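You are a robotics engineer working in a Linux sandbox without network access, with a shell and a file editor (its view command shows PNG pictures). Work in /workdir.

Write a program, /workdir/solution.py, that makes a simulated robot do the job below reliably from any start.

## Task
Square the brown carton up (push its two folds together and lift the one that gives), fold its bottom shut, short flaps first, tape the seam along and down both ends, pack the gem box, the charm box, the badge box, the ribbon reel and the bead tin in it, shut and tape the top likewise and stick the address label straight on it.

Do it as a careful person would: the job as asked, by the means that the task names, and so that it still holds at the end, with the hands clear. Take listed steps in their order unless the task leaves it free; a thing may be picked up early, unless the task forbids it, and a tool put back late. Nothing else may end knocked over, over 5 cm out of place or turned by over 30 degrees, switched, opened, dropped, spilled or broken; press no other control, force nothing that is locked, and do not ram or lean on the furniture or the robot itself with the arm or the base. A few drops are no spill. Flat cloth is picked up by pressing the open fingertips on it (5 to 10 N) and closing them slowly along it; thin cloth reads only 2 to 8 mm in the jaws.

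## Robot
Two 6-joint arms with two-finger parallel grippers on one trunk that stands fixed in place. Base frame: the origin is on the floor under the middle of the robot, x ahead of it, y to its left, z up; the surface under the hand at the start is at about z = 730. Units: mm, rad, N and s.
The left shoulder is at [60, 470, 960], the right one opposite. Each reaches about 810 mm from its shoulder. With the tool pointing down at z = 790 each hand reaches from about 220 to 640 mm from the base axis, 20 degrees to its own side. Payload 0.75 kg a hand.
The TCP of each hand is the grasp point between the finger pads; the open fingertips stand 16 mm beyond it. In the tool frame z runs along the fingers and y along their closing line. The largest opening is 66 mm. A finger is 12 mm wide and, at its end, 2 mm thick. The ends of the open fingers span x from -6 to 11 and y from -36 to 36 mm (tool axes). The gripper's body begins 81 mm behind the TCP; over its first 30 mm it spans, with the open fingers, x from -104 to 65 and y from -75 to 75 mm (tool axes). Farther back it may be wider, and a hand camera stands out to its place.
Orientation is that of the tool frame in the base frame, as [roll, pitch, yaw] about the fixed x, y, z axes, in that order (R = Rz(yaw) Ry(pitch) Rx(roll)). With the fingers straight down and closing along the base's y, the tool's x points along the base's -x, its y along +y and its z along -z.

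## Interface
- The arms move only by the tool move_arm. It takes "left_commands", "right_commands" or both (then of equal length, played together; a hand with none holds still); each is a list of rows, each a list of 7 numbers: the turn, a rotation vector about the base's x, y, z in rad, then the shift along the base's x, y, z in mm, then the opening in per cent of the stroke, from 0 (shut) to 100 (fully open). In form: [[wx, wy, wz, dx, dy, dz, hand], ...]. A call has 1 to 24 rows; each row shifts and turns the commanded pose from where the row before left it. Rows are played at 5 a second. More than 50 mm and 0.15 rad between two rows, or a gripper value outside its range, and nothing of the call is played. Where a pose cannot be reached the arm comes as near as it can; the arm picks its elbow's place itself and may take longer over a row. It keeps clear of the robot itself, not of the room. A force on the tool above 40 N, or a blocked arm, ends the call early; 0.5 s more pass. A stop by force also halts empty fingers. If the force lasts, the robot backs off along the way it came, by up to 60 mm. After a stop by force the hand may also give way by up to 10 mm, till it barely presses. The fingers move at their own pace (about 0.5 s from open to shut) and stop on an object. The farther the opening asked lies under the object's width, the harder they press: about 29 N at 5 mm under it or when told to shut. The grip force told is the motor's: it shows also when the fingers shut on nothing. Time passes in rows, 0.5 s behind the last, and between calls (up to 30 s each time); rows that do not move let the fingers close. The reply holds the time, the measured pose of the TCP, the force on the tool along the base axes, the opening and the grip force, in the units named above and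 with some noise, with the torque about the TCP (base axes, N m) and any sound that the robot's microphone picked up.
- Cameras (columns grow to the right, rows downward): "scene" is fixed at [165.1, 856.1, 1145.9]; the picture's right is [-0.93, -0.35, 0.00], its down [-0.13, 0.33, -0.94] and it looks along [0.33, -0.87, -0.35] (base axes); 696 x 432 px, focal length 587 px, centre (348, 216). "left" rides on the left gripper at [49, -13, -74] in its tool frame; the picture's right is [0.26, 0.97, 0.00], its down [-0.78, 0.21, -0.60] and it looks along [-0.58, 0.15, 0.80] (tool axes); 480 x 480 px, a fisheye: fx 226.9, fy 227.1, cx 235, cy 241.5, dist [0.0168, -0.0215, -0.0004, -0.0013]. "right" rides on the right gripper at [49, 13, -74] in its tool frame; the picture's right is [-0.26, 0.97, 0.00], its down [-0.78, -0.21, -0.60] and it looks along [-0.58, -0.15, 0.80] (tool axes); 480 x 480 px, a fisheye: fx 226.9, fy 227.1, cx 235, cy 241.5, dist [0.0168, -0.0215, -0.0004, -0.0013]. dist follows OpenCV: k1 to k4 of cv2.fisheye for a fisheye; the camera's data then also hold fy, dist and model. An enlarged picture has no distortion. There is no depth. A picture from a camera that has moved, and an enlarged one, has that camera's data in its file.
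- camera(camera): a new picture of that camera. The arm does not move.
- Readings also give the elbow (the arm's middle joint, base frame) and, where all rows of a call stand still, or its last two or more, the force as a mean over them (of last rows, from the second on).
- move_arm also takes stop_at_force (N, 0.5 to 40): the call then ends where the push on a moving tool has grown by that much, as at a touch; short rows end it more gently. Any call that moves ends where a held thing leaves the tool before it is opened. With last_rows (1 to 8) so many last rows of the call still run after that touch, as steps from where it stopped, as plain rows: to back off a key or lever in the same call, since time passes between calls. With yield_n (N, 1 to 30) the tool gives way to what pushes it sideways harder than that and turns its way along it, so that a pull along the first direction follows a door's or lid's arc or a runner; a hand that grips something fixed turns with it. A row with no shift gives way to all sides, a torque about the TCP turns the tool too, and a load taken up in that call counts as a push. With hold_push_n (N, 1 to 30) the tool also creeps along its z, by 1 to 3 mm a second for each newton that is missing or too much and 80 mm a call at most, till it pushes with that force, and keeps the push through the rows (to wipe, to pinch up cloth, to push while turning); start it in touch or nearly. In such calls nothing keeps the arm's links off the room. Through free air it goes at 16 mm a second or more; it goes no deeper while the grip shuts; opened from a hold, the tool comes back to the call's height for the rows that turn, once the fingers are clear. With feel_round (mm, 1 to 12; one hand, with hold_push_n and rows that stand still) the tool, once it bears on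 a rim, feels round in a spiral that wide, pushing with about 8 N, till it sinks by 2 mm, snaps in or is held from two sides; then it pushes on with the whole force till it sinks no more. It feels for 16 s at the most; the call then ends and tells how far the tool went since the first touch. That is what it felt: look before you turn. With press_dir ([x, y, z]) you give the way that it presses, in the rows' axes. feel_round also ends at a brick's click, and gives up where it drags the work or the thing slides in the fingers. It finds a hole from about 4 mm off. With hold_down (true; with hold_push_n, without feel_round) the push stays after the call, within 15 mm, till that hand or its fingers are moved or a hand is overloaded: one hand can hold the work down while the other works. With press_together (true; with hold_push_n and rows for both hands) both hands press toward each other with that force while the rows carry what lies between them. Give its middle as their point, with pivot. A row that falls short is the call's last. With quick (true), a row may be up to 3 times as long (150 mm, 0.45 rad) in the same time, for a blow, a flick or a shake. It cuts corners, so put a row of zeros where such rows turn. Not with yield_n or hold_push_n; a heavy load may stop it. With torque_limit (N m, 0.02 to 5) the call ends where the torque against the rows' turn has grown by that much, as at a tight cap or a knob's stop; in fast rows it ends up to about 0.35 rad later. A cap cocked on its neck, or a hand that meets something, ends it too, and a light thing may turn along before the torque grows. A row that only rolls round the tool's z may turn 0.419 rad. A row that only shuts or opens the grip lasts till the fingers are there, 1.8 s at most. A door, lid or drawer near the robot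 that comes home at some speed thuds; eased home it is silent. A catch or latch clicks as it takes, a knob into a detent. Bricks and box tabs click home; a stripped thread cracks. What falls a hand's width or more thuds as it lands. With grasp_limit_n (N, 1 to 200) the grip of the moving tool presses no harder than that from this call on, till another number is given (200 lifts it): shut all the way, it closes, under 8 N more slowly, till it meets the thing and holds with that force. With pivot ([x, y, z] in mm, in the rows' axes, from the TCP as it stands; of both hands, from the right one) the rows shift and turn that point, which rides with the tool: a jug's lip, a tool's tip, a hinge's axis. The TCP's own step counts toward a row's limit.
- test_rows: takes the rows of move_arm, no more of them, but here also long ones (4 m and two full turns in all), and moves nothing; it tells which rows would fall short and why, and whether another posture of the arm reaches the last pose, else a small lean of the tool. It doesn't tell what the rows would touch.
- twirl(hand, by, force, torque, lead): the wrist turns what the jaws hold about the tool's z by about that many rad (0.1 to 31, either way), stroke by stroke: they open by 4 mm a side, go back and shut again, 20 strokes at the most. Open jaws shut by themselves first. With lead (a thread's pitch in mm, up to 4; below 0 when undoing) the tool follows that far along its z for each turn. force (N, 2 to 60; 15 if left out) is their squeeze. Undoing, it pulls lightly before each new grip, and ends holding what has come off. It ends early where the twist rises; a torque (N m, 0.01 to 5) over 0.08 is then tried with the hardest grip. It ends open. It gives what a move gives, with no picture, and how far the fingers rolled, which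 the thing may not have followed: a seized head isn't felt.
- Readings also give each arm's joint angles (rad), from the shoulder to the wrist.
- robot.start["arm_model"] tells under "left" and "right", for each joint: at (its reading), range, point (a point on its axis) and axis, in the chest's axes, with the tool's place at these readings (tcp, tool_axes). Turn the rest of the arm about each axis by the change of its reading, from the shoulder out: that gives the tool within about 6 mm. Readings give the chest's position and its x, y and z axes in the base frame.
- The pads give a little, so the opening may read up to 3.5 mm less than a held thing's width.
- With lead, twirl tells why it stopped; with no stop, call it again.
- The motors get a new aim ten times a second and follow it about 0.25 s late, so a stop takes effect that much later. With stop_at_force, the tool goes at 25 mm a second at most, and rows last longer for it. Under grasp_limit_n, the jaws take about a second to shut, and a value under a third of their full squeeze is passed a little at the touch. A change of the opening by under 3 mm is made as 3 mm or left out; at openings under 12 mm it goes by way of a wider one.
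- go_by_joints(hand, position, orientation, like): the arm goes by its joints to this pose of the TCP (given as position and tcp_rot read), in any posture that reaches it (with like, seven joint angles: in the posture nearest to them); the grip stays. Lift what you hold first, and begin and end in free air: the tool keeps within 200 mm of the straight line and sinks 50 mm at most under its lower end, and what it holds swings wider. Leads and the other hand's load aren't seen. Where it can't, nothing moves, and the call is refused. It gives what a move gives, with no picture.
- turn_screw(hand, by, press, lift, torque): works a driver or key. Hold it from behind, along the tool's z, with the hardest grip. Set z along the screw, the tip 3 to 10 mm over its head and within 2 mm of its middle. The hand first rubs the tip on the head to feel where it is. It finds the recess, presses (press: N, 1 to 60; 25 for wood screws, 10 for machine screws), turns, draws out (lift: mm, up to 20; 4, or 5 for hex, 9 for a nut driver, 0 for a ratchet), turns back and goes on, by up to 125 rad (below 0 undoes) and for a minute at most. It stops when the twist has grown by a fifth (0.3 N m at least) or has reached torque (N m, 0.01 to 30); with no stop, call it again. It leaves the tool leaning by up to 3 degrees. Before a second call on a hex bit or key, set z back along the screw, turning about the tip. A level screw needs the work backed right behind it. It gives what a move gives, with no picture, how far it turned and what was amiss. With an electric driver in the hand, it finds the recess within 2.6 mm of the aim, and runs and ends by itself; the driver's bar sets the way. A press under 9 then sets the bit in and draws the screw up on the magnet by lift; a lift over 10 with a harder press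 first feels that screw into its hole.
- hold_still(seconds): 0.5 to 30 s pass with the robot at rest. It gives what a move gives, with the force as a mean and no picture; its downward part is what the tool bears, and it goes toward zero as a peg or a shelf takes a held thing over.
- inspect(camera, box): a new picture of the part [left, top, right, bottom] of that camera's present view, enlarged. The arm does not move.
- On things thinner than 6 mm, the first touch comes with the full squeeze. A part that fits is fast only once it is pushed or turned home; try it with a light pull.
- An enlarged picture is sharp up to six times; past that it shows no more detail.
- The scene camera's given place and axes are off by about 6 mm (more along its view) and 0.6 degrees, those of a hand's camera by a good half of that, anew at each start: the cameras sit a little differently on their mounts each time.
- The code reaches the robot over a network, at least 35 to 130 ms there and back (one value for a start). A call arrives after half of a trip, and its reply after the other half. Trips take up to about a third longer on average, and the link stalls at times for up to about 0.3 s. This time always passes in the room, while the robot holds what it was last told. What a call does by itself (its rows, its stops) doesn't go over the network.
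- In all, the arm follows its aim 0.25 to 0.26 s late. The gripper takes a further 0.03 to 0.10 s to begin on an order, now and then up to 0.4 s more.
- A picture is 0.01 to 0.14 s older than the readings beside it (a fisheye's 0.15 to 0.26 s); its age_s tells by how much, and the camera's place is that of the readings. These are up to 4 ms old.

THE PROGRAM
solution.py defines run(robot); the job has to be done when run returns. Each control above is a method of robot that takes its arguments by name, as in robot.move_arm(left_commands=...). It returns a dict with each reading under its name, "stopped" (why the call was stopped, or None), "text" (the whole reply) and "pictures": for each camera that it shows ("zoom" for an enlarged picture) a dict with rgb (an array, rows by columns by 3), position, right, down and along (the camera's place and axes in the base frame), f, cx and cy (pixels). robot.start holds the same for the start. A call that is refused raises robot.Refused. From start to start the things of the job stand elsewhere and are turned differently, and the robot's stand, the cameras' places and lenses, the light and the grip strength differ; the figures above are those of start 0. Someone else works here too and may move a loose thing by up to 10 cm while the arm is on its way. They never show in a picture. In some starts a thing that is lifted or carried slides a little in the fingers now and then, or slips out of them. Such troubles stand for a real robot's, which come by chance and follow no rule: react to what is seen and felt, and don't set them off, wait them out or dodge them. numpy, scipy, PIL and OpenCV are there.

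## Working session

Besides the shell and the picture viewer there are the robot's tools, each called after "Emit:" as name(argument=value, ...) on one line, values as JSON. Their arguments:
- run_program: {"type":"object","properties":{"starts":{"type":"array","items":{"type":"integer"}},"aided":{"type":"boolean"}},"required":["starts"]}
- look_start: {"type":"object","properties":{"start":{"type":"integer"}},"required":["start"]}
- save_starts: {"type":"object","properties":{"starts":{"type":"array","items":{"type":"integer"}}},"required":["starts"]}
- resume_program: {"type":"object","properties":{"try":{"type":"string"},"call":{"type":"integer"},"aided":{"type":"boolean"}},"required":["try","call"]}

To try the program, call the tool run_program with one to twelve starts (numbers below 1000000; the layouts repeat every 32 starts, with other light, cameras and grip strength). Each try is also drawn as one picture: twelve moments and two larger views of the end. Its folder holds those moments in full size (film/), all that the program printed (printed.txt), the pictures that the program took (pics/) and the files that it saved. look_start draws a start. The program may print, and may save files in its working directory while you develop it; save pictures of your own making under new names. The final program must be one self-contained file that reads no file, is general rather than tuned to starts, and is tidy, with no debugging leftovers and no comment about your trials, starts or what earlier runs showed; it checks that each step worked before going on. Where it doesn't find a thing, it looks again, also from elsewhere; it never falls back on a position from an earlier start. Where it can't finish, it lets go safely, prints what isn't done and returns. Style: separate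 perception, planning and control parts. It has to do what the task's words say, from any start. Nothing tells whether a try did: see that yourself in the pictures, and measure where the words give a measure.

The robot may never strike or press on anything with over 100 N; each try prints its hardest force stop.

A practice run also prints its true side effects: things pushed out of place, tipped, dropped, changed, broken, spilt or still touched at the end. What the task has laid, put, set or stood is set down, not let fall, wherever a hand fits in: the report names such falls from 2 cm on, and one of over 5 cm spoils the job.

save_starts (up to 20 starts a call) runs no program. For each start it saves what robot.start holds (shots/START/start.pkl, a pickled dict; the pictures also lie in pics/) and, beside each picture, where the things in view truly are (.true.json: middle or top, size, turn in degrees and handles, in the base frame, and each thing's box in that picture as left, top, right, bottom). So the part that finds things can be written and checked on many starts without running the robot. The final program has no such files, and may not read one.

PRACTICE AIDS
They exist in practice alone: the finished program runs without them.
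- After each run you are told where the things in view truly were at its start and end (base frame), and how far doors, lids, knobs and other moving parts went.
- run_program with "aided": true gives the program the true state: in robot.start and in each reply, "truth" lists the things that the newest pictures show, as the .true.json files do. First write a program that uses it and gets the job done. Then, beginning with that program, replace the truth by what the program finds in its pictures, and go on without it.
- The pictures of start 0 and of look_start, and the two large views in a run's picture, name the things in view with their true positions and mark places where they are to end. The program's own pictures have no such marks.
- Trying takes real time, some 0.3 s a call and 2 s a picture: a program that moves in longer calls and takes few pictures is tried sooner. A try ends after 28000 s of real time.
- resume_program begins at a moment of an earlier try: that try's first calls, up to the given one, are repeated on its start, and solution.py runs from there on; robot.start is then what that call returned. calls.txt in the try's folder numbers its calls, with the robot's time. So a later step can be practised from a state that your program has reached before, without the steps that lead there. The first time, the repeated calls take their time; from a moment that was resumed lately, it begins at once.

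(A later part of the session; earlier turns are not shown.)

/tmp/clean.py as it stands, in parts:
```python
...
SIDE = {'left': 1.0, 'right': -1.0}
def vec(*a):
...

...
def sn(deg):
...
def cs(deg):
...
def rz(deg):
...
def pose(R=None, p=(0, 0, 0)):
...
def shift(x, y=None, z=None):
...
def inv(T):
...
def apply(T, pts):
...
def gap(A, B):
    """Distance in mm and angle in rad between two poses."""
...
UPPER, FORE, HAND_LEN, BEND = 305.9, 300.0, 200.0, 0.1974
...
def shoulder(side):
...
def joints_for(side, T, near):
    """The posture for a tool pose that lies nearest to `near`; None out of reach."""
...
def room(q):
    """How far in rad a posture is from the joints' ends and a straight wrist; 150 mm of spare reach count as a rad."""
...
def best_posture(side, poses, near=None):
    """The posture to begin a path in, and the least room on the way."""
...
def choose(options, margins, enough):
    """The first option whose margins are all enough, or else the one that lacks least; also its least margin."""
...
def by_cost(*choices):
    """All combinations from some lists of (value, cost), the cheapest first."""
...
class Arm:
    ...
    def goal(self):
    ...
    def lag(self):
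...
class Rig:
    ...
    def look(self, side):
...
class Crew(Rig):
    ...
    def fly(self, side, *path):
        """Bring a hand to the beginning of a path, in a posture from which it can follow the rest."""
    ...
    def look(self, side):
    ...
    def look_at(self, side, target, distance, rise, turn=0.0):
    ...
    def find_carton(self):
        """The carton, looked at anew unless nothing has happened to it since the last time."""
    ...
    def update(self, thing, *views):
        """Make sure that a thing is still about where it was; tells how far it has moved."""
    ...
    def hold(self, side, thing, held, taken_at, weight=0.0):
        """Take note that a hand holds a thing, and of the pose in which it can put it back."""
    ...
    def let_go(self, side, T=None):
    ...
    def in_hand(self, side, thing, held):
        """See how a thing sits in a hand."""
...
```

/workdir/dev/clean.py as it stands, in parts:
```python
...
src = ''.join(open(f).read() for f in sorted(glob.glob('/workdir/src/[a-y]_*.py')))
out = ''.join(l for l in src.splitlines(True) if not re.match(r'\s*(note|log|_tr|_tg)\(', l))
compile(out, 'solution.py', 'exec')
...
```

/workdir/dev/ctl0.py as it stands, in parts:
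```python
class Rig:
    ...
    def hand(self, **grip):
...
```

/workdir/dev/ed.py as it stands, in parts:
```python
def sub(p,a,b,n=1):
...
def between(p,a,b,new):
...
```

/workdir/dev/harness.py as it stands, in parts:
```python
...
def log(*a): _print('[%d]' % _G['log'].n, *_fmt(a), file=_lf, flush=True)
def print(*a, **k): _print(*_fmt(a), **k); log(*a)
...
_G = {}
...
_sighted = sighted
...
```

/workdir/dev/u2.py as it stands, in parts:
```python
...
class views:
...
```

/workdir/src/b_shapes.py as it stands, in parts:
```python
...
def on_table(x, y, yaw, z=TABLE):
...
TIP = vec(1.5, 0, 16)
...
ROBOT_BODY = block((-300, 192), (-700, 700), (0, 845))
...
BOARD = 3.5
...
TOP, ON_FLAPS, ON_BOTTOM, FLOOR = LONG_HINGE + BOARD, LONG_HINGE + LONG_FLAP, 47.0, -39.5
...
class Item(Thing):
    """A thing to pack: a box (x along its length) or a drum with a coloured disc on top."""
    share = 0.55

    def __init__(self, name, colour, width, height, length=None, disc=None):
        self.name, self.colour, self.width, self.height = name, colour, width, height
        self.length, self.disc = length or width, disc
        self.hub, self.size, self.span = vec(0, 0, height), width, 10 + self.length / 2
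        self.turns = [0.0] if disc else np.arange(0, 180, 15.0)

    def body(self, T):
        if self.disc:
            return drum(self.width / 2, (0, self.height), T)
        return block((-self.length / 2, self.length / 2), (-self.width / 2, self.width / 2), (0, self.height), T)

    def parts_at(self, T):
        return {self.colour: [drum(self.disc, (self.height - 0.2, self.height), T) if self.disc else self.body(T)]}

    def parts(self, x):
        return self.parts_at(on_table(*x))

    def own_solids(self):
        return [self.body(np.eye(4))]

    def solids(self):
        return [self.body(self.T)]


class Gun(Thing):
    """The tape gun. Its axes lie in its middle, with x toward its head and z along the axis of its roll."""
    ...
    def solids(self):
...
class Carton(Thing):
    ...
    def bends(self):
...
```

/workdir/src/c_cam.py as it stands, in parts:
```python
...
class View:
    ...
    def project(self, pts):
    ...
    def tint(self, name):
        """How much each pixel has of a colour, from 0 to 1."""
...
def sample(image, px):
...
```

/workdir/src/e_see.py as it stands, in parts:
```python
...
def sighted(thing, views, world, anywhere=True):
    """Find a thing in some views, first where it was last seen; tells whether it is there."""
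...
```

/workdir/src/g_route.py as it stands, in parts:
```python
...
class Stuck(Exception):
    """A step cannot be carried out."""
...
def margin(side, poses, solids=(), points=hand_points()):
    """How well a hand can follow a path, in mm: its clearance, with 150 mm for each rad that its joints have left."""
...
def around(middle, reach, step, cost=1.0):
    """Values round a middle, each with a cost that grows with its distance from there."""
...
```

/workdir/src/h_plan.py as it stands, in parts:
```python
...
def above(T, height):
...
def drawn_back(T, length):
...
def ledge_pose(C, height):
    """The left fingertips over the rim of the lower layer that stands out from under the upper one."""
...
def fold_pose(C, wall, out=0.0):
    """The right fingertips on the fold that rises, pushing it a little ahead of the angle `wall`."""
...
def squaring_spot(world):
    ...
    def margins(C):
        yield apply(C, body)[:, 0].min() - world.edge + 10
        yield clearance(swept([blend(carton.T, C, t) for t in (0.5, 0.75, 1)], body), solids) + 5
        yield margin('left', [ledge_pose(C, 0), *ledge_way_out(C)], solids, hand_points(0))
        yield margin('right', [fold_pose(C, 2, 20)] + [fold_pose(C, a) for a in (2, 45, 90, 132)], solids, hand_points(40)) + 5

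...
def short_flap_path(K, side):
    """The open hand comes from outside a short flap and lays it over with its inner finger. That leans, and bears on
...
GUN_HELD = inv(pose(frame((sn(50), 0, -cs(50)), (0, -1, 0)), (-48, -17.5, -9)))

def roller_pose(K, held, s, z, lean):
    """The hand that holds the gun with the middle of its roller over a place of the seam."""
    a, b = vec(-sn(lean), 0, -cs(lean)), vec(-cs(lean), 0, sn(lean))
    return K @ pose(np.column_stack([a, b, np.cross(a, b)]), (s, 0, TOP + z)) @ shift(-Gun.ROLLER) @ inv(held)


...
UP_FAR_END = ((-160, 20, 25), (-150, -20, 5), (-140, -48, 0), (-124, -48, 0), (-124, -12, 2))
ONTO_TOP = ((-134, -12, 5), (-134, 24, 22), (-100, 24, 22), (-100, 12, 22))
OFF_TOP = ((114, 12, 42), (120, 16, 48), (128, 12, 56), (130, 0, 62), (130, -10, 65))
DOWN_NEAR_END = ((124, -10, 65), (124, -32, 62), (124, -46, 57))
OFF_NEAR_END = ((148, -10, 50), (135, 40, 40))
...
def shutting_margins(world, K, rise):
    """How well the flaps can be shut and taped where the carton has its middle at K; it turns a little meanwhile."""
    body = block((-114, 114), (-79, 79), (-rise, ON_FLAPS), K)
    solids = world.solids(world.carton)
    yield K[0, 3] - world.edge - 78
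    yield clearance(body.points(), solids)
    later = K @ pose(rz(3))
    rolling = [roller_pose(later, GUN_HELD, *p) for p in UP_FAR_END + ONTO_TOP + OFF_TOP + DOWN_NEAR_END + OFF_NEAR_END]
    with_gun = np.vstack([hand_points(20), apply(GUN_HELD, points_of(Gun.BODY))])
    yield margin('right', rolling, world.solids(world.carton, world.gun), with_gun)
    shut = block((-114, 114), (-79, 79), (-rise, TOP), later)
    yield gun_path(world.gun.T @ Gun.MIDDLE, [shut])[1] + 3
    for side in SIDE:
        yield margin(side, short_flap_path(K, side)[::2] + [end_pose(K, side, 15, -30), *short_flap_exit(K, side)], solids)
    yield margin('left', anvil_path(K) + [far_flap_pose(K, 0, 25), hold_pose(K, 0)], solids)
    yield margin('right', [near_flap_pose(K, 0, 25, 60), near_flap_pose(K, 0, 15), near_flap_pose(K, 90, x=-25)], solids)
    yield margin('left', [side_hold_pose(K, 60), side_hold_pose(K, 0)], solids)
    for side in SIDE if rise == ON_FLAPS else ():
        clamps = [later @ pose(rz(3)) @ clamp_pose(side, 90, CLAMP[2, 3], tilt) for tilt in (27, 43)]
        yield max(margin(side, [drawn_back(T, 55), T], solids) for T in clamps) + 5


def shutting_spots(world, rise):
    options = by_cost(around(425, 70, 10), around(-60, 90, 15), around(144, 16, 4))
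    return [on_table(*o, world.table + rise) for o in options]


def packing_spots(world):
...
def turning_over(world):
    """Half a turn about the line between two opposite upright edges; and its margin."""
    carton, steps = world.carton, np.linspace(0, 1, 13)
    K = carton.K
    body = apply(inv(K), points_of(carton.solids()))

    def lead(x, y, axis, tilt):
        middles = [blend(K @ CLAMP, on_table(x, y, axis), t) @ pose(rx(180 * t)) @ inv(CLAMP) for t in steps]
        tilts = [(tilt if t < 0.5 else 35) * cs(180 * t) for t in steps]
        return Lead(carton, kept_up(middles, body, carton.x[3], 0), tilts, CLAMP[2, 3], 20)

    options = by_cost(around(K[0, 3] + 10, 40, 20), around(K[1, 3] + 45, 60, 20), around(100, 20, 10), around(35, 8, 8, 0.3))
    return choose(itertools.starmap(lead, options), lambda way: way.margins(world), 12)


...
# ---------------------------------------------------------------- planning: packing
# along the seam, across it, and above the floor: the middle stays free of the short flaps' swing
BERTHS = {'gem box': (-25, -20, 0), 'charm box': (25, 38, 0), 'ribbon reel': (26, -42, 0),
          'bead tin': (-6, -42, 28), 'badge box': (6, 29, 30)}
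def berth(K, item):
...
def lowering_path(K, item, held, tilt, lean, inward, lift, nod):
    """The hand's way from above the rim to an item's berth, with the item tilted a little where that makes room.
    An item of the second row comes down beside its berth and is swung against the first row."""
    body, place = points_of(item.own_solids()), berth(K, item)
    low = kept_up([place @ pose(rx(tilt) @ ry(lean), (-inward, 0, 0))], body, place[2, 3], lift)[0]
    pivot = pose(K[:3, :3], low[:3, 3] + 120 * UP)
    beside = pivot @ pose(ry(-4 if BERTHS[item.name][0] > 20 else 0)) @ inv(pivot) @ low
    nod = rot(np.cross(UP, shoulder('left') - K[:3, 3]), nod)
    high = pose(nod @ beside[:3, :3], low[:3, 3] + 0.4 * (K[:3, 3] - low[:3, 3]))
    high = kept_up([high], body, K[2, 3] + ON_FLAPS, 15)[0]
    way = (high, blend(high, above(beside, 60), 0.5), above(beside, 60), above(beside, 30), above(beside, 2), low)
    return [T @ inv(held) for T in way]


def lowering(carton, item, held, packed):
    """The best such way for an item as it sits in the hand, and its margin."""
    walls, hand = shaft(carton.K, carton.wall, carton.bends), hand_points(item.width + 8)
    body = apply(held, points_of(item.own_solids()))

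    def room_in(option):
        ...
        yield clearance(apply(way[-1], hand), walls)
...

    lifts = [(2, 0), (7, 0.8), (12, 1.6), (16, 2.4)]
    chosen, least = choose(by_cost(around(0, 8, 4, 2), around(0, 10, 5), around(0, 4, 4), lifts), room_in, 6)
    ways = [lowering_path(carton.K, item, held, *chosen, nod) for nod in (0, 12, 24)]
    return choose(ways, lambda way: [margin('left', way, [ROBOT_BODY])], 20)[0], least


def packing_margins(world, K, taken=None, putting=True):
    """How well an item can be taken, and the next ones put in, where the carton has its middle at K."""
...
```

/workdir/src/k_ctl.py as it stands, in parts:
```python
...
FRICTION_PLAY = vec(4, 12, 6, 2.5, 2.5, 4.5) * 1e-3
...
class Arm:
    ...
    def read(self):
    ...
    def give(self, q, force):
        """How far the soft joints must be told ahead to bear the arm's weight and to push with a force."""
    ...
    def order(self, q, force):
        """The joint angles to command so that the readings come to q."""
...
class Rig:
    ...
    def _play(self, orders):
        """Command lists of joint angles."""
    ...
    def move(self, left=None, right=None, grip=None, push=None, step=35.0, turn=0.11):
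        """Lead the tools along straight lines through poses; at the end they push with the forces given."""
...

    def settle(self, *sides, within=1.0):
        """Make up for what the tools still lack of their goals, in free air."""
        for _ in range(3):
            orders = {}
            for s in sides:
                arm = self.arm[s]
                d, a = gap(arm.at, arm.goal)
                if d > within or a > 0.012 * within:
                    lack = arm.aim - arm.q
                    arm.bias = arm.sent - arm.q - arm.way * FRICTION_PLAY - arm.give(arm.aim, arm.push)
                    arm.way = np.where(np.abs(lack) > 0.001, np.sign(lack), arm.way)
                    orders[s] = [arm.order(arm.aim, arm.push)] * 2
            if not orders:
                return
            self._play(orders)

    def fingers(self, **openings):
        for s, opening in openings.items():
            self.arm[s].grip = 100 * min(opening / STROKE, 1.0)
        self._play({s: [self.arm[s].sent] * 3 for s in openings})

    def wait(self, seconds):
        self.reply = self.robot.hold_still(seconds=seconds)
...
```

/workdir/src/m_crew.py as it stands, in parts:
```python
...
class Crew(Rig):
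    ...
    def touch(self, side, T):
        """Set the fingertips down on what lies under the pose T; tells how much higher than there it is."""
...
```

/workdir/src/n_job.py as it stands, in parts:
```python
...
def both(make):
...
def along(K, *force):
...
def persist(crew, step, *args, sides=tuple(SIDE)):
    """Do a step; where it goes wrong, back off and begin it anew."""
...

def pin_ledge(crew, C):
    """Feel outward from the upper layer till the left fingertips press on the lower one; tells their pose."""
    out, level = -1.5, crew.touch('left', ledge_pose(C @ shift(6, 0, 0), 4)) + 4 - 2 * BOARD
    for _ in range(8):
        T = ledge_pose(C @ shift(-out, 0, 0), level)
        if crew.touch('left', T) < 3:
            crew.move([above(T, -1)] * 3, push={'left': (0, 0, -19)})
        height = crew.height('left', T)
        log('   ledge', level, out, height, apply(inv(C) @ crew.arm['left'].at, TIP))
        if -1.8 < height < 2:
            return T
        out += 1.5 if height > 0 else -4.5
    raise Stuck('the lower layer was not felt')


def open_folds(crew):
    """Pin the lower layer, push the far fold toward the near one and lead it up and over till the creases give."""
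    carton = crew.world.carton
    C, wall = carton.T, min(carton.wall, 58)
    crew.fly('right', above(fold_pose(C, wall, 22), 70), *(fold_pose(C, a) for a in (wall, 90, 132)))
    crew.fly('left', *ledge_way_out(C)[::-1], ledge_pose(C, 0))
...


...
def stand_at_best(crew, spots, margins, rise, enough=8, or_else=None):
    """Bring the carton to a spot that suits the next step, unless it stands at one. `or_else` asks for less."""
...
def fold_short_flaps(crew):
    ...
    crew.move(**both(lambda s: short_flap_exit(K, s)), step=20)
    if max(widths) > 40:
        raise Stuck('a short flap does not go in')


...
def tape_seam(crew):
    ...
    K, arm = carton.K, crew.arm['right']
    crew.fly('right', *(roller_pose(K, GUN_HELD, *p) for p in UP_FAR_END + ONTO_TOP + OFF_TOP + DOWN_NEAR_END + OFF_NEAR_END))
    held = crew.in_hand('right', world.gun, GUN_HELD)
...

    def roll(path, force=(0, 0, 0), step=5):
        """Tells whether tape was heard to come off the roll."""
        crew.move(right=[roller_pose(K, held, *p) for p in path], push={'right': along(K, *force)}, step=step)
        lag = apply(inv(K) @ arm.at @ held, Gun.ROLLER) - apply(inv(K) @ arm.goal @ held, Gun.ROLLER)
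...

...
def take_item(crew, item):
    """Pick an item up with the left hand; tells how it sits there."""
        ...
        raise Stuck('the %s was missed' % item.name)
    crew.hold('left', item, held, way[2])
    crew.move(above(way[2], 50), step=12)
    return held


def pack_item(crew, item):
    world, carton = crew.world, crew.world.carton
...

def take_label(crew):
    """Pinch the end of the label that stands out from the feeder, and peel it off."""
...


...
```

```bash
cd /workdir/dev; grep -h "^\[[0-9]*\] carton\|== \|pinch" ../runs/093_start15/log.txt ../runs/093_start23/log.txt ../runs/093_start29/log.txt ../runs/092_start10/log.txt | grep -A2 -B1 "pinch" | cut -c1-70 | grep -v "^--" | head -50; cat > m5.py <<'E'
from u2 import *
np.set_printoptions(precision=0,suppress=True)
P=UP_FAR_END + ONTO_TOP + OFF_TOP + DOWN_NEAR_END + OFF_NEAR_END
for x,y,yaw,rise,d in ((427,-63,139,121,(0,0,0)),(427,-63,139,121,(-6,-1,7)),(427,-63,144,121,(0,0,0)),(415,-63,139,121,(0,0,0)),(415,-80,139,121,(0,0,0)),(415,-80,144,121,(0,0,0)),(425,-63,139,47,(0,0,0))):
    K=on_table(x,y,yaw,730+rise); held=shift(*d)@GUN_HELD; Ts=[roller_pose(K,held,*p) for p in P]; q,l=best_posture('right',Ts)
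    out=[]
    for T in Ts:
        q2=joints_for('right',T,q); r=np.linalg.norm(T[:3,3]-T[:3,2]*200-shoulder('right'))
        if q2 is not None: q=q2
        out.append('%d/%d'%(r,150*room(q)))
    print(x,y,yaw,rise,d,' '.join(out))
E
python3 m5.py
```

```text
[325] == stand 325 (cpu 3) [430 -57 145  84]
[334]    pinch [18.6, 19.4]
[342] carton [426 -61 138 730  89   4   3  -2   2 121] 0.70 err [ 9.  
[372] carton [427 -63 139 729  91  90  90  90  91 121] 0.79 err [ 9.8 
[773] carton [424 -61 145 730  88   0  -1   1   4  47] 0.82 err [10.2 
[785]    pinch [19.6, 19.8]
[795] carton [422 -65 143 730  89  85  85   1   3  47] 0.72 err [ 9. -
[825] carton [423 -69 144 730  89  90  90  88  90  47] 0.90 err [ 8.7 
[171] == stand 171 (cpu 3) [421 -56 145  84]
[183]    pinch [17.1, 17.5]
[193] carton [419 -61 140 729  90  85  85  -1  -1 121] 0.89 err [ 3.1 
[223] carton [419 -67 140 729  93  90  90  90  91 121] 0.71 err [ 5.1 
[533] carton [423 -59 145 728  87  -2  -1   2   2  47] 0.91 err [ 3.4 
[546]    pinch [49.0, 17.1]
[564] carton [416 -60 142 728  88  85  85   2   1  47] 0.79 err [ 2.2 
[574]    pinch [51.7, 17.1]
[591] carton [410 -58 141 729  88  85  86  -1   0  47] 0.76 err [ 0.9 
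[602]    pinch [54.7, 16.7]
[618] carton [401 -53 143 729  88  85  86  -1   0  47] 0.78 err [ 1.4 
[629]    pinch [51.3, 17.9]
[94] == survey 94 (cpu 14) [468  37   5   2]
[101] carton [468  37   5 730   2   0   0   0   0   0] 0.90 err [ 4.  
[224] == stand 224 (cpu 3) [417 -57 144  91]
[235]    pinch [18.7, 19.4]
[245] carton [413 -63 139 731  89  81  85  -2   0 121] 0.83 err [ 4.7 
[275] carton [413 -70 138 731  94  90  90  93  90 121] 0.59 err [ 6.1 
[581] carton [414 -58 145 731  87   6  -1   1   1  47] 0.78 err [ 3.8 
[593]    pinch [50.0, 19.4]
[610] carton [405 -58 140 731  87  85  85   1   1  47] 0.84 err [ 2.6 
[621]    pinch [51.0, 18.0]
[637] carton [399 -56 140 731  88  85  85  -2   0  47] 0.86 err [ 3.1 
[648]    pinch [51.7, 17.7]
[664] carton [395 -54 139 731  88  85  85  -1  -1  47] 0.86 err [ 3.5 
[674]    pinch [52.0, 17.7]
[79] == survey 79 (cpu 11) [449 168  -1   2]
[85] carton [449 167  -2 728   2   0   0   0   0   0] 0.93 err [ 8.1  
[293] == stand 293 (cpu 8) [387  -4 149  85]
[308]    pinch [17.7, 18.1]
[318] carton [386  -8 143 729  89  84  85  -2  -1 121] 0.82 err [10.2 
[333] carton [385   2 148 728  89  81  85  -1  -1 121] 0.83 err [ 8.7 
[664] carton [416  15 148 728  89  -2  -2  -1   1  47] 0.77 err [10.  
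[676]    pinch [18.1, 18.4]
[685] carton [413   8 146 729  89  85  85   0   1  47] 0.78 err [ 8.8 
[715] carton [414   5 146 728  89  90  90  90  91  47] 0.73 err [ 8.7 
427 -63 139 121 (0, 0, 0) 517/86 529/74 521/82 516/87 530/73 528/75 521/82 520/83 513/90 575/28 587/16 600/3 605/-1 606/-1 602/1 595/8 585/18 598/5 596/7
427 -63 139 121 (-6, -1, 7) 510/93 522/81 514/89 509/94 523/80 521/82 514/89 513/90 506/97 570/33 582/21 594/9 600/3 601/2 597/6 589/14 579/24 593/10 591/12
427 -63 144 121 (0, 0, 0) 522/81 543/60 538/65 531/72 544/59 541/62 525/78 520/83 514/89 549/54 558/45 568/35 572/31 572/31 569/34 561/42 552/51 567/36 570/33
415 -63 139 121 (0, 0, 0) 510/93 520/83 512/91 507/96 521/82 519/84 514/89 513/90 506/97 574/29 587/16 600/3 605/3 607/3 603/0 595/8 585/18 598/5 595/8
415 -80 139 121 (0, 0, 0) 500/103 513/90 505/98 500/103 514/89 512/91 505/98 503/100 496/107 559/44 571/32 584/19 589/14 590/13 586/17 578/25 568/35 582/21 580/23
415 -80 144 121 (0, 0, 0) 505/98 527/76 521/82 515/88 528/75 525/78 509/94 504/99 497/106 533/70 542/61 553/50 556/47 557/46 553/50 546/57 536/67 551/52 554/49
425 -63 139 47 (0, 0, 0) 479/79 494/86 491/83 485/80 495/91 493/87 482/84 480/88 475/83 550/53 565/38 583/20 593/10 598/5 594/9 587/16 576/27 581/22 567/36
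```

```bash
cd /workdir/dev; cat p1.py lay.py; cat > ed1.py <<'E'
from ed import *
sub('h_plan.py', """def roller_pose(K, held, s, z, lean):
    \"\"\"The hand that holds the gun with the middle of its roller over a place of the seam.\"\"\"
    a, b = vec(-sn(lean), 0, -cs(lean)), vec(-cs(lean), 0, sn(lean))
    return K @ pose(np.column_stack([a, b, np.cross(a, b)]), (s, 0, TOP + z)) @ shift(-Gun.ROLLER) @ inv(held)
""", """def roller_pose(K, held, s, z, lean, leeway=0):
    \"\"\"The hand that holds the gun with the middle of its roller over a place of the seam; it leans less by up to
    `leeway` degrees where the arm is too short.\"\"\"
    a, b = vec(-sn(lean), 0, -cs(lean)), vec(-cs(lean), 0, sn(lean))
    T = K @ pose(np.column_stack([a, b, np.cross(a, b)]), (s, 0, TOP + z)) @ shift(-Gun.ROLLER) @ inv(held)
    too_far = np.linalg.norm(drawn_back(T, HAND_LEN)[:3, 3] - shoulder('right')) > 596
    return roller_pose(K, held, s, z, lean - 1, leeway - 1) if too_far and leeway else T
""")
sub('h_plan.py', """    \"\"\"How well the flaps can be shut and taped where the carton has its middle at K; it turns a little meanwhile.\"\"\"
""", """    \"\"\"How well the flaps can be shut and taped where the carton has its middle at K; the short ones turn it a little.\"\"\"
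""")
sub('h_plan.py', "    later = K @ pose(rz(3))\n", """    open_ends = world.carton.bends[:2].max() < 25
    later = K @ pose(rz(-open_ends * (6 if rise == ON_FLAPS else 3)))
""")
sub('h_plan.py', """    for side in SIDE:
        yield margin(side, short_flap_path(K, side)[::2]""", """    for side in SIDE if open_ends else ():
        yield margin(side, short_flap_path(K, side)[::2]""")
sub('h_plan.py', "later @ pose(rz(3)) @ clamp_pose", "later @ clamp_pose")
sub('h_plan.py', "around(144, 16, 4))", "around(148, 16, 4))")
sub('h_plan.py', "[fold_pose(C, 2, 20)]", "[fold_pose(C, 2, 30)]")
sub('n_job.py', "[roller_pose(K, held, *p) for p in path]", "[roller_pose(K, held, *p, 12) for p in path]")
sub('n_job.py', "(roller_pose(K, GUN_HELD, *p) for p in", "(roller_pose(K, GUN_HELD, *p, 12) for p in")
sub('n_job.py', "fold_pose(C, wall, 22)", "fold_pose(C, wall, 32)", 3)
between('n_job.py', "def pin_ledge(", "def open_folds(", '''def pin_ledge(crew, C):
    """Nudge the end of the upper layer with the left fingertips, and press them on the lower one; tells their pose."""
    level, up = crew.touch('left', ledge_pose(C @ shift(8, 0, 0), 4)) + 4 - 2 * BOARD, 3
    place = lambda inward, height: ledge_pose(C @ shift(inward, 0, 0), level + height)
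    for inward in (5, 10, 15):
        crew.move([place(inward, 14), place(inward - 16, 14), place(inward - 16, up), place(inward - 12, up)], step=8)
        crew.settle('left')
        crew.move([place(inward - 1, up), place(inward, -1)], step=3)
        crew.move([place(inward, -1)] * 3, push={'left': along(C, 1, 0, -19)})
        height = crew.height('left', place(inward, 0))
        log('   ledge', level, inward, height, apply(inv(C) @ crew.arm['left'].at, TIP))
        if -1.8 < height < 2:
            return place(inward, 0)
        up -= 2 * np.sign(height)
    raise Stuck('the lower layer was not felt')


''')
sub('n_job.py', """    K = carton.K
    paths = both(lambda s: short_flap_path(K, s))
""", """    K, again = carton.K, carton.bends[:2].min() > 45
    paths = both(lambda s: short_flap_path(K, s))
""")
sub('n_job.py', """    if max(widths) > 40:
        raise Stuck('a short flap does not go in')
""", """    carton.doubts = ()
    if max(widths) > 40 and not again:
        raise Stuck('a short flap does not go in')
""")
between('k_ctl.py', "    def settle(", "    def fingers(", '''    def settle(self, *sides, within=1.0):
        """Make up for what the tools still lack of their goals, in free air."""
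        for _ in range(3):
            orders = {}
            for s in sides:
                arm = self.arm[s]
                d, a = gap(arm.at, arm.goal)
                if d > within or a > 0.012 * within:
                    lack = arm.aim - arm.q
                    arm.bias = arm.sent - arm.q - arm.way * FRICTION_PLAY - arm.give(arm.aim, arm.push)
                    arm.way = np.where(np.abs(lack) > 0.001, np.sign(lack), arm.way)
                    orders[s] = [arm.order(arm.aim, arm.push)] * 2
            if not orders:
                return
            self._play(orders)
        for s in sides:
            log('      unsettled', s, self.arm[s].lag, self.arm[s].bias * 1000)
            if np.linalg.norm(self.arm[s].lag) > 8:
                self.arm[s].bias = np.zeros(6)
                raise Stuck('the %s hand meets something' % s)

''')
E
python3 ed1.py
```

```text
exec(open("lay.py").read())
d=lambda T:'(%.0f,%.0f,%.0f)'%(*T[:2,3],yaw_of(T))
lo=lambda g:(lambda a:'%d@%d'%(a.min(),a.argmin()))(I(g))
for i in map(int,sys.argv[1:]):
    w=layout(i)
    if not w: print(i,'incomplete'); continue
    t0=time.time(); c=w.carton; o=[i,'E%d g%d'%(w.edge,w.gun.x[1])]
    C=squaring_spot(w)
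    if C is not None: c.put(C)
    o+=['sq',d(c.T),'%.0f'%margin('left',[ledge_pose(c.T,0),*ledge_way_out(c.T)],w.solids(c),hand_points(0))]
    c.x[4]=87
    K,m=choose(shutting_spots(w,ON_FLAPS),lambda K:shutting_margins(w,K,ON_FLAPS),20); o+=['shut',d(K),lo(shutting_margins(w,K,ON_FLAPS))]
    o+=['c%.0f'%carrying(w,K,15)[1]]; c.x=c.standing(shift(5,-12,0)@K@pose(rz(6)),ON_FLAPS,SHUT)
    o+=['s%.0f'%sliding(w,K)[1]]
    e,m=turning_over(w); K=e.middles[-1]@pose(rx(180)); o+=['flip',lo(e.margins(w))]
    c.x=c.standing(K,ON_BOTTOM,OPEN); c.x[3]=730; packed=[]
    for it in w.items:
        def stand(mg,enough=8,alt=None,sides=tuple(SIDE)):
            if min(mg(c.K))>=enough: return
            K,m=choose(packing_spots(w),mg,20)
            if m<enough and alt: o.append('ALT'); return stand(alt)
            if min(mg(c.K))<min(m-8,enough): o.extend(['>'+d(K),lo(mg(K)),'c%.0f'%carrying(w,K,15,sides)[1]]); c.x=c.standing(K,ON_BOTTOM,OPEN)
        stand(lambda K:packing_margins(w,K,it),8,lambda K:packing_margins(w,K,it,False))
        way,held,m=picking(it,w.solids(it)); it.in_hand=True; stand(lambda K:packing_margins(w,K),2,None,['right']); wy,m2=lowering(c,it,held,packed); o+=['%.0f/%.0f'%(m,margin("left",wy,[ROBOT_BODY]))]; it.put(berth(c.K,it)); packed+=it.solids(); w.loose.remove(it)
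    K,m=choose(shutting_spots(w,ON_BOTTOM),lambda K:shutting_margins(w,K,ON_BOTTOM),20); (s,h),m=carrying(w,K,2); c.x=c.standing(shift(5,-12,0)@K@pose(rz(4)),ON_BOTTOM,SHUT)
    print(*o,'top',d(K),lo(shutting_margins(w,K,ON_BOTTOM)),'c%.0f s%.0f'%(m,sliding(w,K)[1]),'lab %.0f'%labelling(w)[1],'%.0fs'%(time.time()-t0),flush=True)
exec(open('/workdir/dev/u2.py').read())
KNOWN=json.load(open('/workdir/dev/known.json')) if os.path.exists('/workdir/dev/known.json') else {}
def layout(i):
    T=truth(i); T.update(KNOWN.get(str(i),{})); w=World(); w.table=730.0
    if 'brown carton' not in T or 'address label' not in T or any(t.name not in T for t in w.items): return None
    c=T['brown carton']; l=T['address label']
    if 'red tape gun' in T: g=T['red tape gun']['centre']
    else: g=(min((449,499,549),key=lambda x:abs(x-39-c['centre'][0]-25)),min(range(-381,-180,50),key=lambda y:abs(y+361-(0.7*c['centre'][1]+0.3*(l['centre'][1]+520)))))
    w.edge=g[0]-201; w.gun.x=vec(*g[:2],2,730)
    w.board=block((-3,300),(g[1]+45,g[1]+525),(-50,400),pose(ry(30),(w.edge+390,0,730)))
    w.carton.x=vec(*c['centre'][:2],c['yaw']+90,730,2,0,0,0,0,0)
    w.label.x=vec(*l['centre'][:2],l['yaw']+90,730)
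    for t in w.items: t.x=vec(*T[t.name]['centre'][:2],T[t.name]['yaw'],730)
    return w
def why(side,path,solids,pts=hand_points()):
    q,l=best_posture(side,path)
    if q is None: print('  unreachable start'); return
    out=[]
    for k,T in enumerate(path):
        if k:
            qs,_=follow(side,between(path[k-1:k+1],60,0.2),q)
            if qs is None: out.append('X'); break
            q=qs[-1]
        r={'lo%d'%(q-LOW).argmin():(q-LOW).min(),'hi%d'%(HIGH-q).argmin():(HIGH-q).min(),'reach':(604-(UPPER+FORE)*math.cos((q[2]-BEND)/2))/150,'sing':abs(q[4])-0.1}
        r={a:150*b for a,b in r.items()}
        for i,s in enumerate(solids): r['s%d'%i]=s.distance(apply(T,pts)).min()
        a=min(r,key=r.get); out.append('%s=%.0f'%(a,r[a]))
    print('  ',side,'%.0f'%(150*l),' '.join(out))
I=lambda g:np.round(list(g)).astype(int)
np.set_printoptions(legacy="1.25",precision=0)
```

```bash
cd /workdir/dev; cat >> ../src/e_see.py <<'E'


def colour_inside(view, colour, K):
    """How many square mm of a colour show in the open carton, thin lines left out."""
    grid = np.stack(np.meshgrid(np.arange(-120, 121.0), np.arange(-82, 83.0), [0.0], indexing='ij'), -1)[:, :, 0]
    px = view.project(apply(K, grid))
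    return int(ndimage.binary_opening(sample(view.tint(colour), px) * sample(view.free, px) > 0.6, np.ones((4, 4))).sum())
E
cat > m6.py <<'E'
from u2 import *
import re
for run in ('093_start29','093_start23','093_start15','092_start10','088_start0','088_start3'):
    V=views(run); L=open(f'/workdir/runs/{run}/log.txt').read().split('\n'); x=None
    for l in L:
        m=re.match(r'\[(\d+)\] carton \[([^\]]*)\]',l)
        if m: x=[float(a) for a in m.group(2).split()]
        m=re.match(r'\[(\d+)\]    in (\w+)',l)
        if m and int(m.group(1)) in V.L:
            v=V[int(m.group(1))]; K=on_table(*x[:3],x[3]+47)
            print(run,m.group(2),[colour_inside(v,c,K) for c in ('purple','pink','teal','red','yellow')])
E
python3 m6.py
```

```text
093_start29 gem [1045, 0, 0, 0, 0]
093_start29 charm [638, 936, 0, 306, 0]
093_start29 badge [875, 453, 1320, 72, 0]
093_start29 ribbo [823, 423, 2182, 1179, 0]
093_start29 bead [773, 623, 2150, 785, 2001]
093_start23 gem [1048, 0, 0, 0, 0]
093_start23 charm [539, 787, 0, 367, 0]
093_start23 badge [688, 242, 854, 62, 0]
093_start23 ribbo [845, 509, 2351, 1139, 0]
093_start23 bead [698, 493, 2336, 746, 2038]
093_start15 gem [721, 0, 0, 0, 0]
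093_start15 charm [547, 1076, 0, 294, 0]
093_start15 badge [448, 488, 1051, 93, 0]
093_start15 ribbo [497, 175, 510, 1154, 0]
093_start15 bead [274, 137, 452, 759, 2047]
092_start10 gem [1160, 0, 0, 0, 0]
092_start10 charm [593, 798, 0, 359, 0]
092_start10 badge [472, 407, 1211, 92, 0]
092_start10 ribbo [567, 164, 521, 1146, 0]
092_start10 bead [526, 171, 718, 737, 1974]
088_start0 gem [946, 0, 0, 0, 0]
088_start0 charm [517, 1091, 0, 226, 0]
088_start0 badge [498, 491, 1255, 61, 0]
088_start0 ribbo [600, 241, 571, 1133, 0]
088_start0 bead [548, 300, 809, 731, 1929]
088_start3 gem [609, 0, 0, 0, 0]
088_start3 charm [695, 1181, 0, 268, 0]
088_start3 badge [427, 447, 1089, 81, 0]
088_start3 ribbo [567, 175, 386, 1087, 0]
088_start3 bead [460, 235, 570, 768, 2055]
```

```bash
cd /workdir/dev; (timeout 560 python3 p1.py 0 1 2 3 4 5 6 7 8 9 10 11 12 13 14 15 > /tmp/p1a.txt 2>&1 &  timeout 560 python3 p1.py 16 17 18 19 20 21 22 23 24 25 26 27 28 29 30 31 > /tmp/p1b.txt 2>&1; wait); cat /tmp/p1a.txt /tmp/p1b.txt | cut -c1-300
```

```text
Traceback (most recent call last):
  File "/workdir/dev/p1.py", line 12, in <module>
    K,m=choose(shutting_spots(w,ON_FLAPS),lambda K:shutting_margins(w,K,ON_FLAPS),20); o+=['shut',d(K),lo(shutting_margins(w,K,ON_FLAPS))]
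        ~~~~~~^^^^^^^^^^^^^^^^^^^^^^^^^^^^^^^^^^^^^^^^^^^^^^^^^^^^^^^^^^^^^^^^^^^^^^^
  File "/workdir/src/g_route.py", line 73, in choose
    for m in margins(option):
             ~~~~~~~^^^^^^^^
  File "/workdir/src/h_plan.py", line 149, in shutting_margins
    later = K @ pose(rz(-open_ends * (6 if rise == ON_FLAPS else 3)))
                        ^^^^^^^^^^
TypeError: The numpy boolean negative, the `-` operator, is not supported, use the `~` operator or the logical_not function instead.
Traceback (most recent call last):
  File "/workdir/dev/p1.py", line 12, in <module>
    K,m=choose(shutting_spots(w,ON_FLAPS),lambda K:shutting_margins(w,K,ON_FLAPS),20); o+=['shut',d(K),lo(shutting_margins(w,K,ON_FLAPS))]
        ~~~~~~^^^^^^^^^^^^^^^^^^^^^^^^^^^^^^^^^^^^^^^^^^^^^^^^^^^^^^^^^^^^^^^^^^^^^^^
  File "/workdir/src/g_route.py", line 73, in choose
    for m in margins(option):
             ~~~~~~~^^^^^^^^
  File "/workdir/src/h_plan.py", line 149, in shutting_margins
    later = K @ pose(rz(-open_ends * (6 if rise == ON_FLAPS else 3)))
                        ^^^^^^^^^^
TypeError: The numpy boolean negative, the `-` operator, is not supported, use the `~` operator or the logical_not function instead.
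```

```bash
cd /workdir/dev; cat > ed1.py <<'E'
from ed import *
sub('h_plan.py', "later = K @ pose(rz(-open_ends * (6 if rise == ON_FLAPS else 3)))", "later = K @ pose(rz(open_ends * (-6 if rise == ON_FLAPS else -3)))")
sub('h_plan.py', "above(beside, 60), above(beside, 30), above(beside, 2), low)", "*(above(beside, h) for h in (60, 34, 17, 2)), low)")
sub('h_plan.py', """# along the seam, across it, and above the floor: the middle stays free of the short flaps' swing""", """# along the seam, across it, and above the floor: all in the middle, out of the short flaps' swing""")
sub('b_shapes.py', """    share = 0.55

    def __init__(self, name, colour, width""", """    share, taken = 0.55, False

    def __init__(self, name, colour, width""")
sub('e_see.py', '''def colour_inside(view, colour, K):
    """How many square mm of a colour show in the open carton, thin lines left out."""''', '''def seen_inside(item, view, K):
    """Whether enough of an item's colour shows in the open carton, thin lines left out."""''')
sub('e_see.py', """    return int(ndimage.binary_opening(sample(view.tint(colour), px) * sample(view.free, px) > 0.6, np.ones((4, 4))).sum())""",
"""    coloured = sample(view.tint(item.colour), px) * sample(view.free, px) > 0.6
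    return ndimage.binary_opening(coloured, np.ones((4, 4))).sum() > 500""")
between('n_job.py', "def pack_item(", "def take_label(", '''def put_in(crew, item, held):
    """Lower the held item to its berth, or onto what is in its way, and let go; tells whether it is seen in the carton."""
    world, carton, arm = crew.world, crew.world.carton, crew.arm['left']
    packed = [s for earlier in world.packed for s in earlier.solids()]
    crew.fly('left', *lowering(carton, item, held, packed))
    held = crew.in_hand('left', item, held)
    log('   held', item.match.x, item.match.share)
    if item.match.share < 0.5:
        raise Stuck('the %s sits askew in the fingers' % item.name)
    if crew.update(carton, crew.look_at('right', carton.centre, 380, 45, -10)) > 25:
        raise Stuck('the carton was moved')
    way = lowering(carton, item, held, packed)
    crew.move(way[0], step=15)
    way_out = arm.way_out = way[2::-1]
    crew.move(way[1:4], step=15)
    crew.settle('left')
    for stage in (way[4:5], way[5:]):
        crew.move(stage, step=8)
        log('   down', arm.lag)
        if arm.lag[2] > 10:
            crew.move(above(arm.goal, arm.lag[2] - 3), step=8)
            break
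    crew.fingers(left=item.width + 8)
    crew.let_go('left', berth(carton.K, item))
    crew.move([above(arm.goal, way[2][2, 3] - arm.goal[2, 3]), *way_out[1:]], step=15)
    arm.way_out, view = None, crew.look('left')
    _in(item, view)
    return sighted(item, [view], world, False) or seen_inside(item, view, carton.K)


def pack_item(crew, item):
    world, carton = crew.world, crew.find_carton()
    if not (item.taken and seen_inside(item, crew.look_at('left', carton.centre, 320, 85), carton.K)):
        spots = packing_spots(world)
        stand_at_best(crew, spots, lambda K: packing_margins(world, K, item), ON_BOTTOM, or_else=lambda K: packing_margins(world, K, item, False))
        crew.look_at('right', carton.centre, 380, 45, -10)
        held = take_item(crew, item)
        stand_at_best(crew, spots, lambda K: packing_margins(world, K), ON_BOTTOM, 2)
        if not put_in(crew, item, held):
            raise Stuck('the %s is not seen in the carton' % item.name)
    world.loose.remove(item)
    world.packed.append(item)


def pack(crew):
    for item in crew.world.items:
        if item not in crew.world.packed:
            persist(crew, pack_item, item)
    crew.world.carton.sure = False


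''')
sub('n_job.py', "    crew.hold('left', item, held, way[2])\n", "    crew.hold('left', item, held, way[2])\n    item.taken = True\n")
sub('h_plan.py', '''    """The best such way for an item as it sits in the hand, and its margin."""''', '''    """The best such way for an item as it sits in the hand."""''')
sub('h_plan.py', "    chosen, least = choose(by_cost(around(0, 8, 4, 2), around(0, 10, 5), around(0, 4, 4), lifts), room_in, 6)\n", "    chosen = choose(by_cost(around(0, 8, 4, 2), around(0, 10, 5), around(0, 4, 4), lifts), room_in, 6)[0]\n")
sub('h_plan.py', "[ROBOT_BODY])], 20)[0], least\n", "[ROBOT_BODY])], 20)[0]\n")
E
python3 ed1.py; sed -i 's/wy,m2=lowering(c,it,held,packed)/wy=lowering(c,it,held,packed)/' p1.py; sed -i 's/@K@pose(rz(6))/@K@pose(rz(-6))/; s/@K@pose(rz(4))/@K@pose(rz(-3))/; s/shift(5,-12,0)/shift(-3,-10,0)/g' p1.py
sed -i 's/(note|log|_tr|_tg)/(note|log|_tr|_tg|_in)/' clean.py
cat >> harness.py <<'E'
def _in(item, view):
    w = _G['crew'].world; K = w.carton.K; T = _G['log'].fresh; ok = _sighted(item, [view], w, False)
    bad = [(n[:5], t.get('tilt')) for n, t in T.items() if any(n == i.name for i in w.packed + [item]) and t.get('tilt', 0) > 12]
    (note if bad or not ok else log)('   in', item.name[:5], ok, apply(inv(K), item.T[:3, 3]) - BERTHS[item.name] - (0, 0, FLOOR), bad)
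E
(timeout 560 python3 p1.py 0 1 2 3 4 5 6 7 8 9 10 11 12 13 14 15 > /tmp/p1a.txt 2>&1 &  timeout 560 python3 p1.py 16 17 18 19 20 21 22 23 24 25 26 27 28 29 30 31 > /tmp/p1b.txt 2>&1; wait); cat /tmp/p1a.txt /tmp/p1b.txt | cut -c1-300
```

```text
0 E248 g-331 sq (490,19,-12) 13 shut (425,-75,148) 29@2 c31 s33 flip 13@3 >(375,30,135) 24@1 c25 40/26 22/45 34/44 29/24 52/48 top (425,-60,148) 20@2 c57 s20 lab 27 3s
1 E298 g-281 sq (505,65,-6) 21 shut (425,-75,148) 29@2 c31 s33 flip 13@3 >(405,45,135) 21@2 c39 29/22 40/35 21/42 29/21 21/39 top (425,-60,148) 20@2 c30 s20 lab 23 3s
2 E298 g-281 sq (475,60,0) 11 shut (425,-75,148) 29@2 c9 s33 flip 13@3 >(375,45,150) 20@4 c43 26/23 40/69 34/43 29/24 52/70 top (425,-60,148) 20@2 c47 s20 lab 23 9s
3 E248 g-331 sq (505,74,-12) 20 shut (425,-75,148) 29@2 c9 s33 flip 13@3 >(405,45,135) 21@2 c40 26/22 26/35 27/42 23/21 52/39 top (425,-60,148) 20@2 c30 s20 lab 27 6s
4 E248 g-231 sq (490,111,-12) 13 shut (385,-30,156) 21@1 c31 s-1 flip 13@3 >(405,45,135) 21@2 c30 40/22 29/35 29/42 29/21 2/35 top (415,-15,152) 11@2 c30 s7 lab 6 14s
5 incomplete
6 E248 g-281 sq (490,80,-12) 13 shut (415,-60,152) 26@5 c31 s22 flip 13@3 >(405,45,135) 21@2 c30 34/22 28/35 20/42 28/21 52/39 top (425,-60,148) 20@2 c30 s20 lab 23 5s
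7 E298 g-381 sq (505,-29,-6) 21 shut (425,-75,148) 14@3 c31 s33 flip 13@3 >(405,15,105) 21@4 c33 27/20 18/24 35/20 30/24 49/12 top (425,-60,148) 14@3 c36 s20 lab 27 52s
8 incomplete
9 E248 g-281 sq (490,132,-6) 14 shut (415,-60,152) 26@5 c21 s22 flip 13@3 >(405,45,135) 21@2 c30 40/22 34/35 33/42 23/21 34/39 top (425,-60,148) 20@2 c30 s20 lab 15 5s
10 E248 g-181 sq (490,167,-12) 13 shut (355,-15,156) 7@9 c24 s-24 flip -1@2 29/64 34/9 35/63 >(405,30,135) 26@2 c42 23/28 48/29 top (465,-90,148) 0@1 c-13 s3 lab 16 37s
11 E298 g-331 sq (495,28,-3) 20 shut (425,-75,148) 27@3 c13 s33 flip 13@3 >(375,45,150) 20@4 c39 20/30 21/69 29/43 30/24 27/70 top (425,-60,148) 20@2 c47 s20 lab 27 10s
12 E248 g-231 sq (490,120,-12) 13 shut (385,-30,156) 21@1 c31 s-1 flip 13@3 >(405,45,135) 21@2 c30 20/22 25/35 34/42 28/21 23/39 top (415,-15,152) 11@2 c30 s7 lab 20 12s
13 E298 g-281 sq (505,65,-6) 21 shut (415,-60,152) 26@5 c31 s22 flip 18@3 >(405,45,135) 21@2 c30 40/22 37/35 31/42 30/21 21/35 top (425,-60,148) 20@2 c30 s17 lab 23 3s
14 E248 g-281 sq (505,110,-12) 19 shut (415,-60,152) 26@5 c9 s22 flip 13@3 >(360,30,142) 24@4 c30 30/23 40/64 31/44 29/25 52/65 top (425,-60,148) 20@2 c42 s20 lab 23 6s
15 E248 g-381 sq (490,-20,-12) 13 shut (425,-75,148) 22@3 c31 s33 flip 13@3 >(315,-45,105) 9@2 c25 20/9 30/27 30/36 30/24 21/18 top (425,-60,148) 20@2 c49 s20 lab 27 112s
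16 E298 g-281 sq (520,91,-12) 19 shut (425,-75,148) 29@2 c32 s33 flip 13@3 >(405,45,128) 21@4 c40 27/27 40/26 24/46 30/28 52/31 top (425,-60,148) 20@2 c27 s20 lab 23 3s
17 E298 g-331 sq (505,19,-6) 21 shut (425,-75,148) 27@3 c31 s33 flip 13@3 >(405,45,135) 21@2 c22 40/22 40/35 >(390,30,135) 20@4 c30 20/39 29/36 21/38 top (425,-60,148) 20@2 c50 s20 lab 15 6s
18 E298 g-281 sq (505,69,-6) 21 shut (425,-75,148) 29@2 c31 s33 flip 13@3 >(405,45,135) 21@2 c61 21/22 16/35 22/42 28/21 52/39 top (425,-60,148) 20@2 c30 s20 lab 23 4s
19 E248 g-231 sq (505,145,-12) 20 shut (385,-30,156) 21@1 c10 s-1 flip 13@3 >(405,45,135) 21@2 c30 40/22 40/35 32/42 30/21 32/39 top (415,-15,152) 11@2 c30 s7 lab 20 15s
20 E348 g-181 sq (497,153,0) 20 shut (425,-30,152) -6@3 c9 s21 flip 18@3 >(435,75,135) 26@2 c27 23/28 31/30 35/46 30/27 52/37 top (455,-30,148) 13@3 c26 s5 lab 17 28s
21 incomplete
22 incomplete
23 E248 g-381 sq (490,22,-6) 14 shut (425,-75,148) 22@3 c21 s33 flip 13@3 >(330,-15,112) 18@4 c35 25/23 23/43 23/45 30/25 52/41 top (425,-60,148) 20@2 c38 s20 lab 7 28s
24 E248 g-231 sq (490,114,-12) 13 shut (385,-30,156) 21@1 c31 s-1 flip 13@3 >(405,45,135) 21@2 c30 28/22 38/35 32/42 30/21 52/39 top (415,-15,152) 11@2 c30 s7 lab 20 12s
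25 E298 g-331 sq (505,25,-6) 21 shut (425,-75,148) 27@3 c31 s33 flip 13@3 >(405,45,135) 21@1 c37 40/22 >(435,15,128) 21@4 c30 27/24 >(405,30,135) 26@3 c36 32/34 30/28 52/29 top (425,-60,148) 20@2 c42 s20 lab 27 8s
26 incomplete
27 E248 g-331 sq (490,41,-12) 13 shut (425,-75,148) 29@2 c31 s33 flip 13@3 >(375,0,105) 21@4 c60 27/23 36/28 26/21 22/26 37/20 top (425,-60,148) 20@2 c62 s20 lab 23 15s
28 E248 g-281 sq (505,80,-12) 20 shut (415,-60,152) 26@5 c9 s22 flip 13@3 >(390,45,135) 27@2 c29 35/30 29/45 35/47 29/29 48/49 top (425,-60,148) 20@2 c38 s20 lab 23 5s
29 E348 g-281 sq (520,103,0) 32 shut (445,-75,148) 19@0 c26 s19 flip 16@3 >(435,45,112) 23@2 c30 25/22 34/27 35/21 30/25 25/19 top (455,-60,148) 22@2 c39 s29 lab 13 10s
30 E248 g-281 sq (490,58,-12) 13 shut (415,-60,152) 26@5 c31 s22 flip 13@3 >(405,45,135) 21@2 c30 40/22 >(450,30,142) 21@3 c30 27/34 >(405,30,135) 23@4 c31 29/34 30/28 47/29 top (425,-60,148) 20@2 c42 s20 lab 8 8s
31 E298 g-231 sq (505,118,-6) 21 shut (405,-45,152) 25@2 c10 s17 flip 13@3 >(405,45,135) 21@2 c30 26/22 25/35 25/42 25/21 27/39 top (425,-30,152) 17@2 c30 s10 lab 20 11s
```

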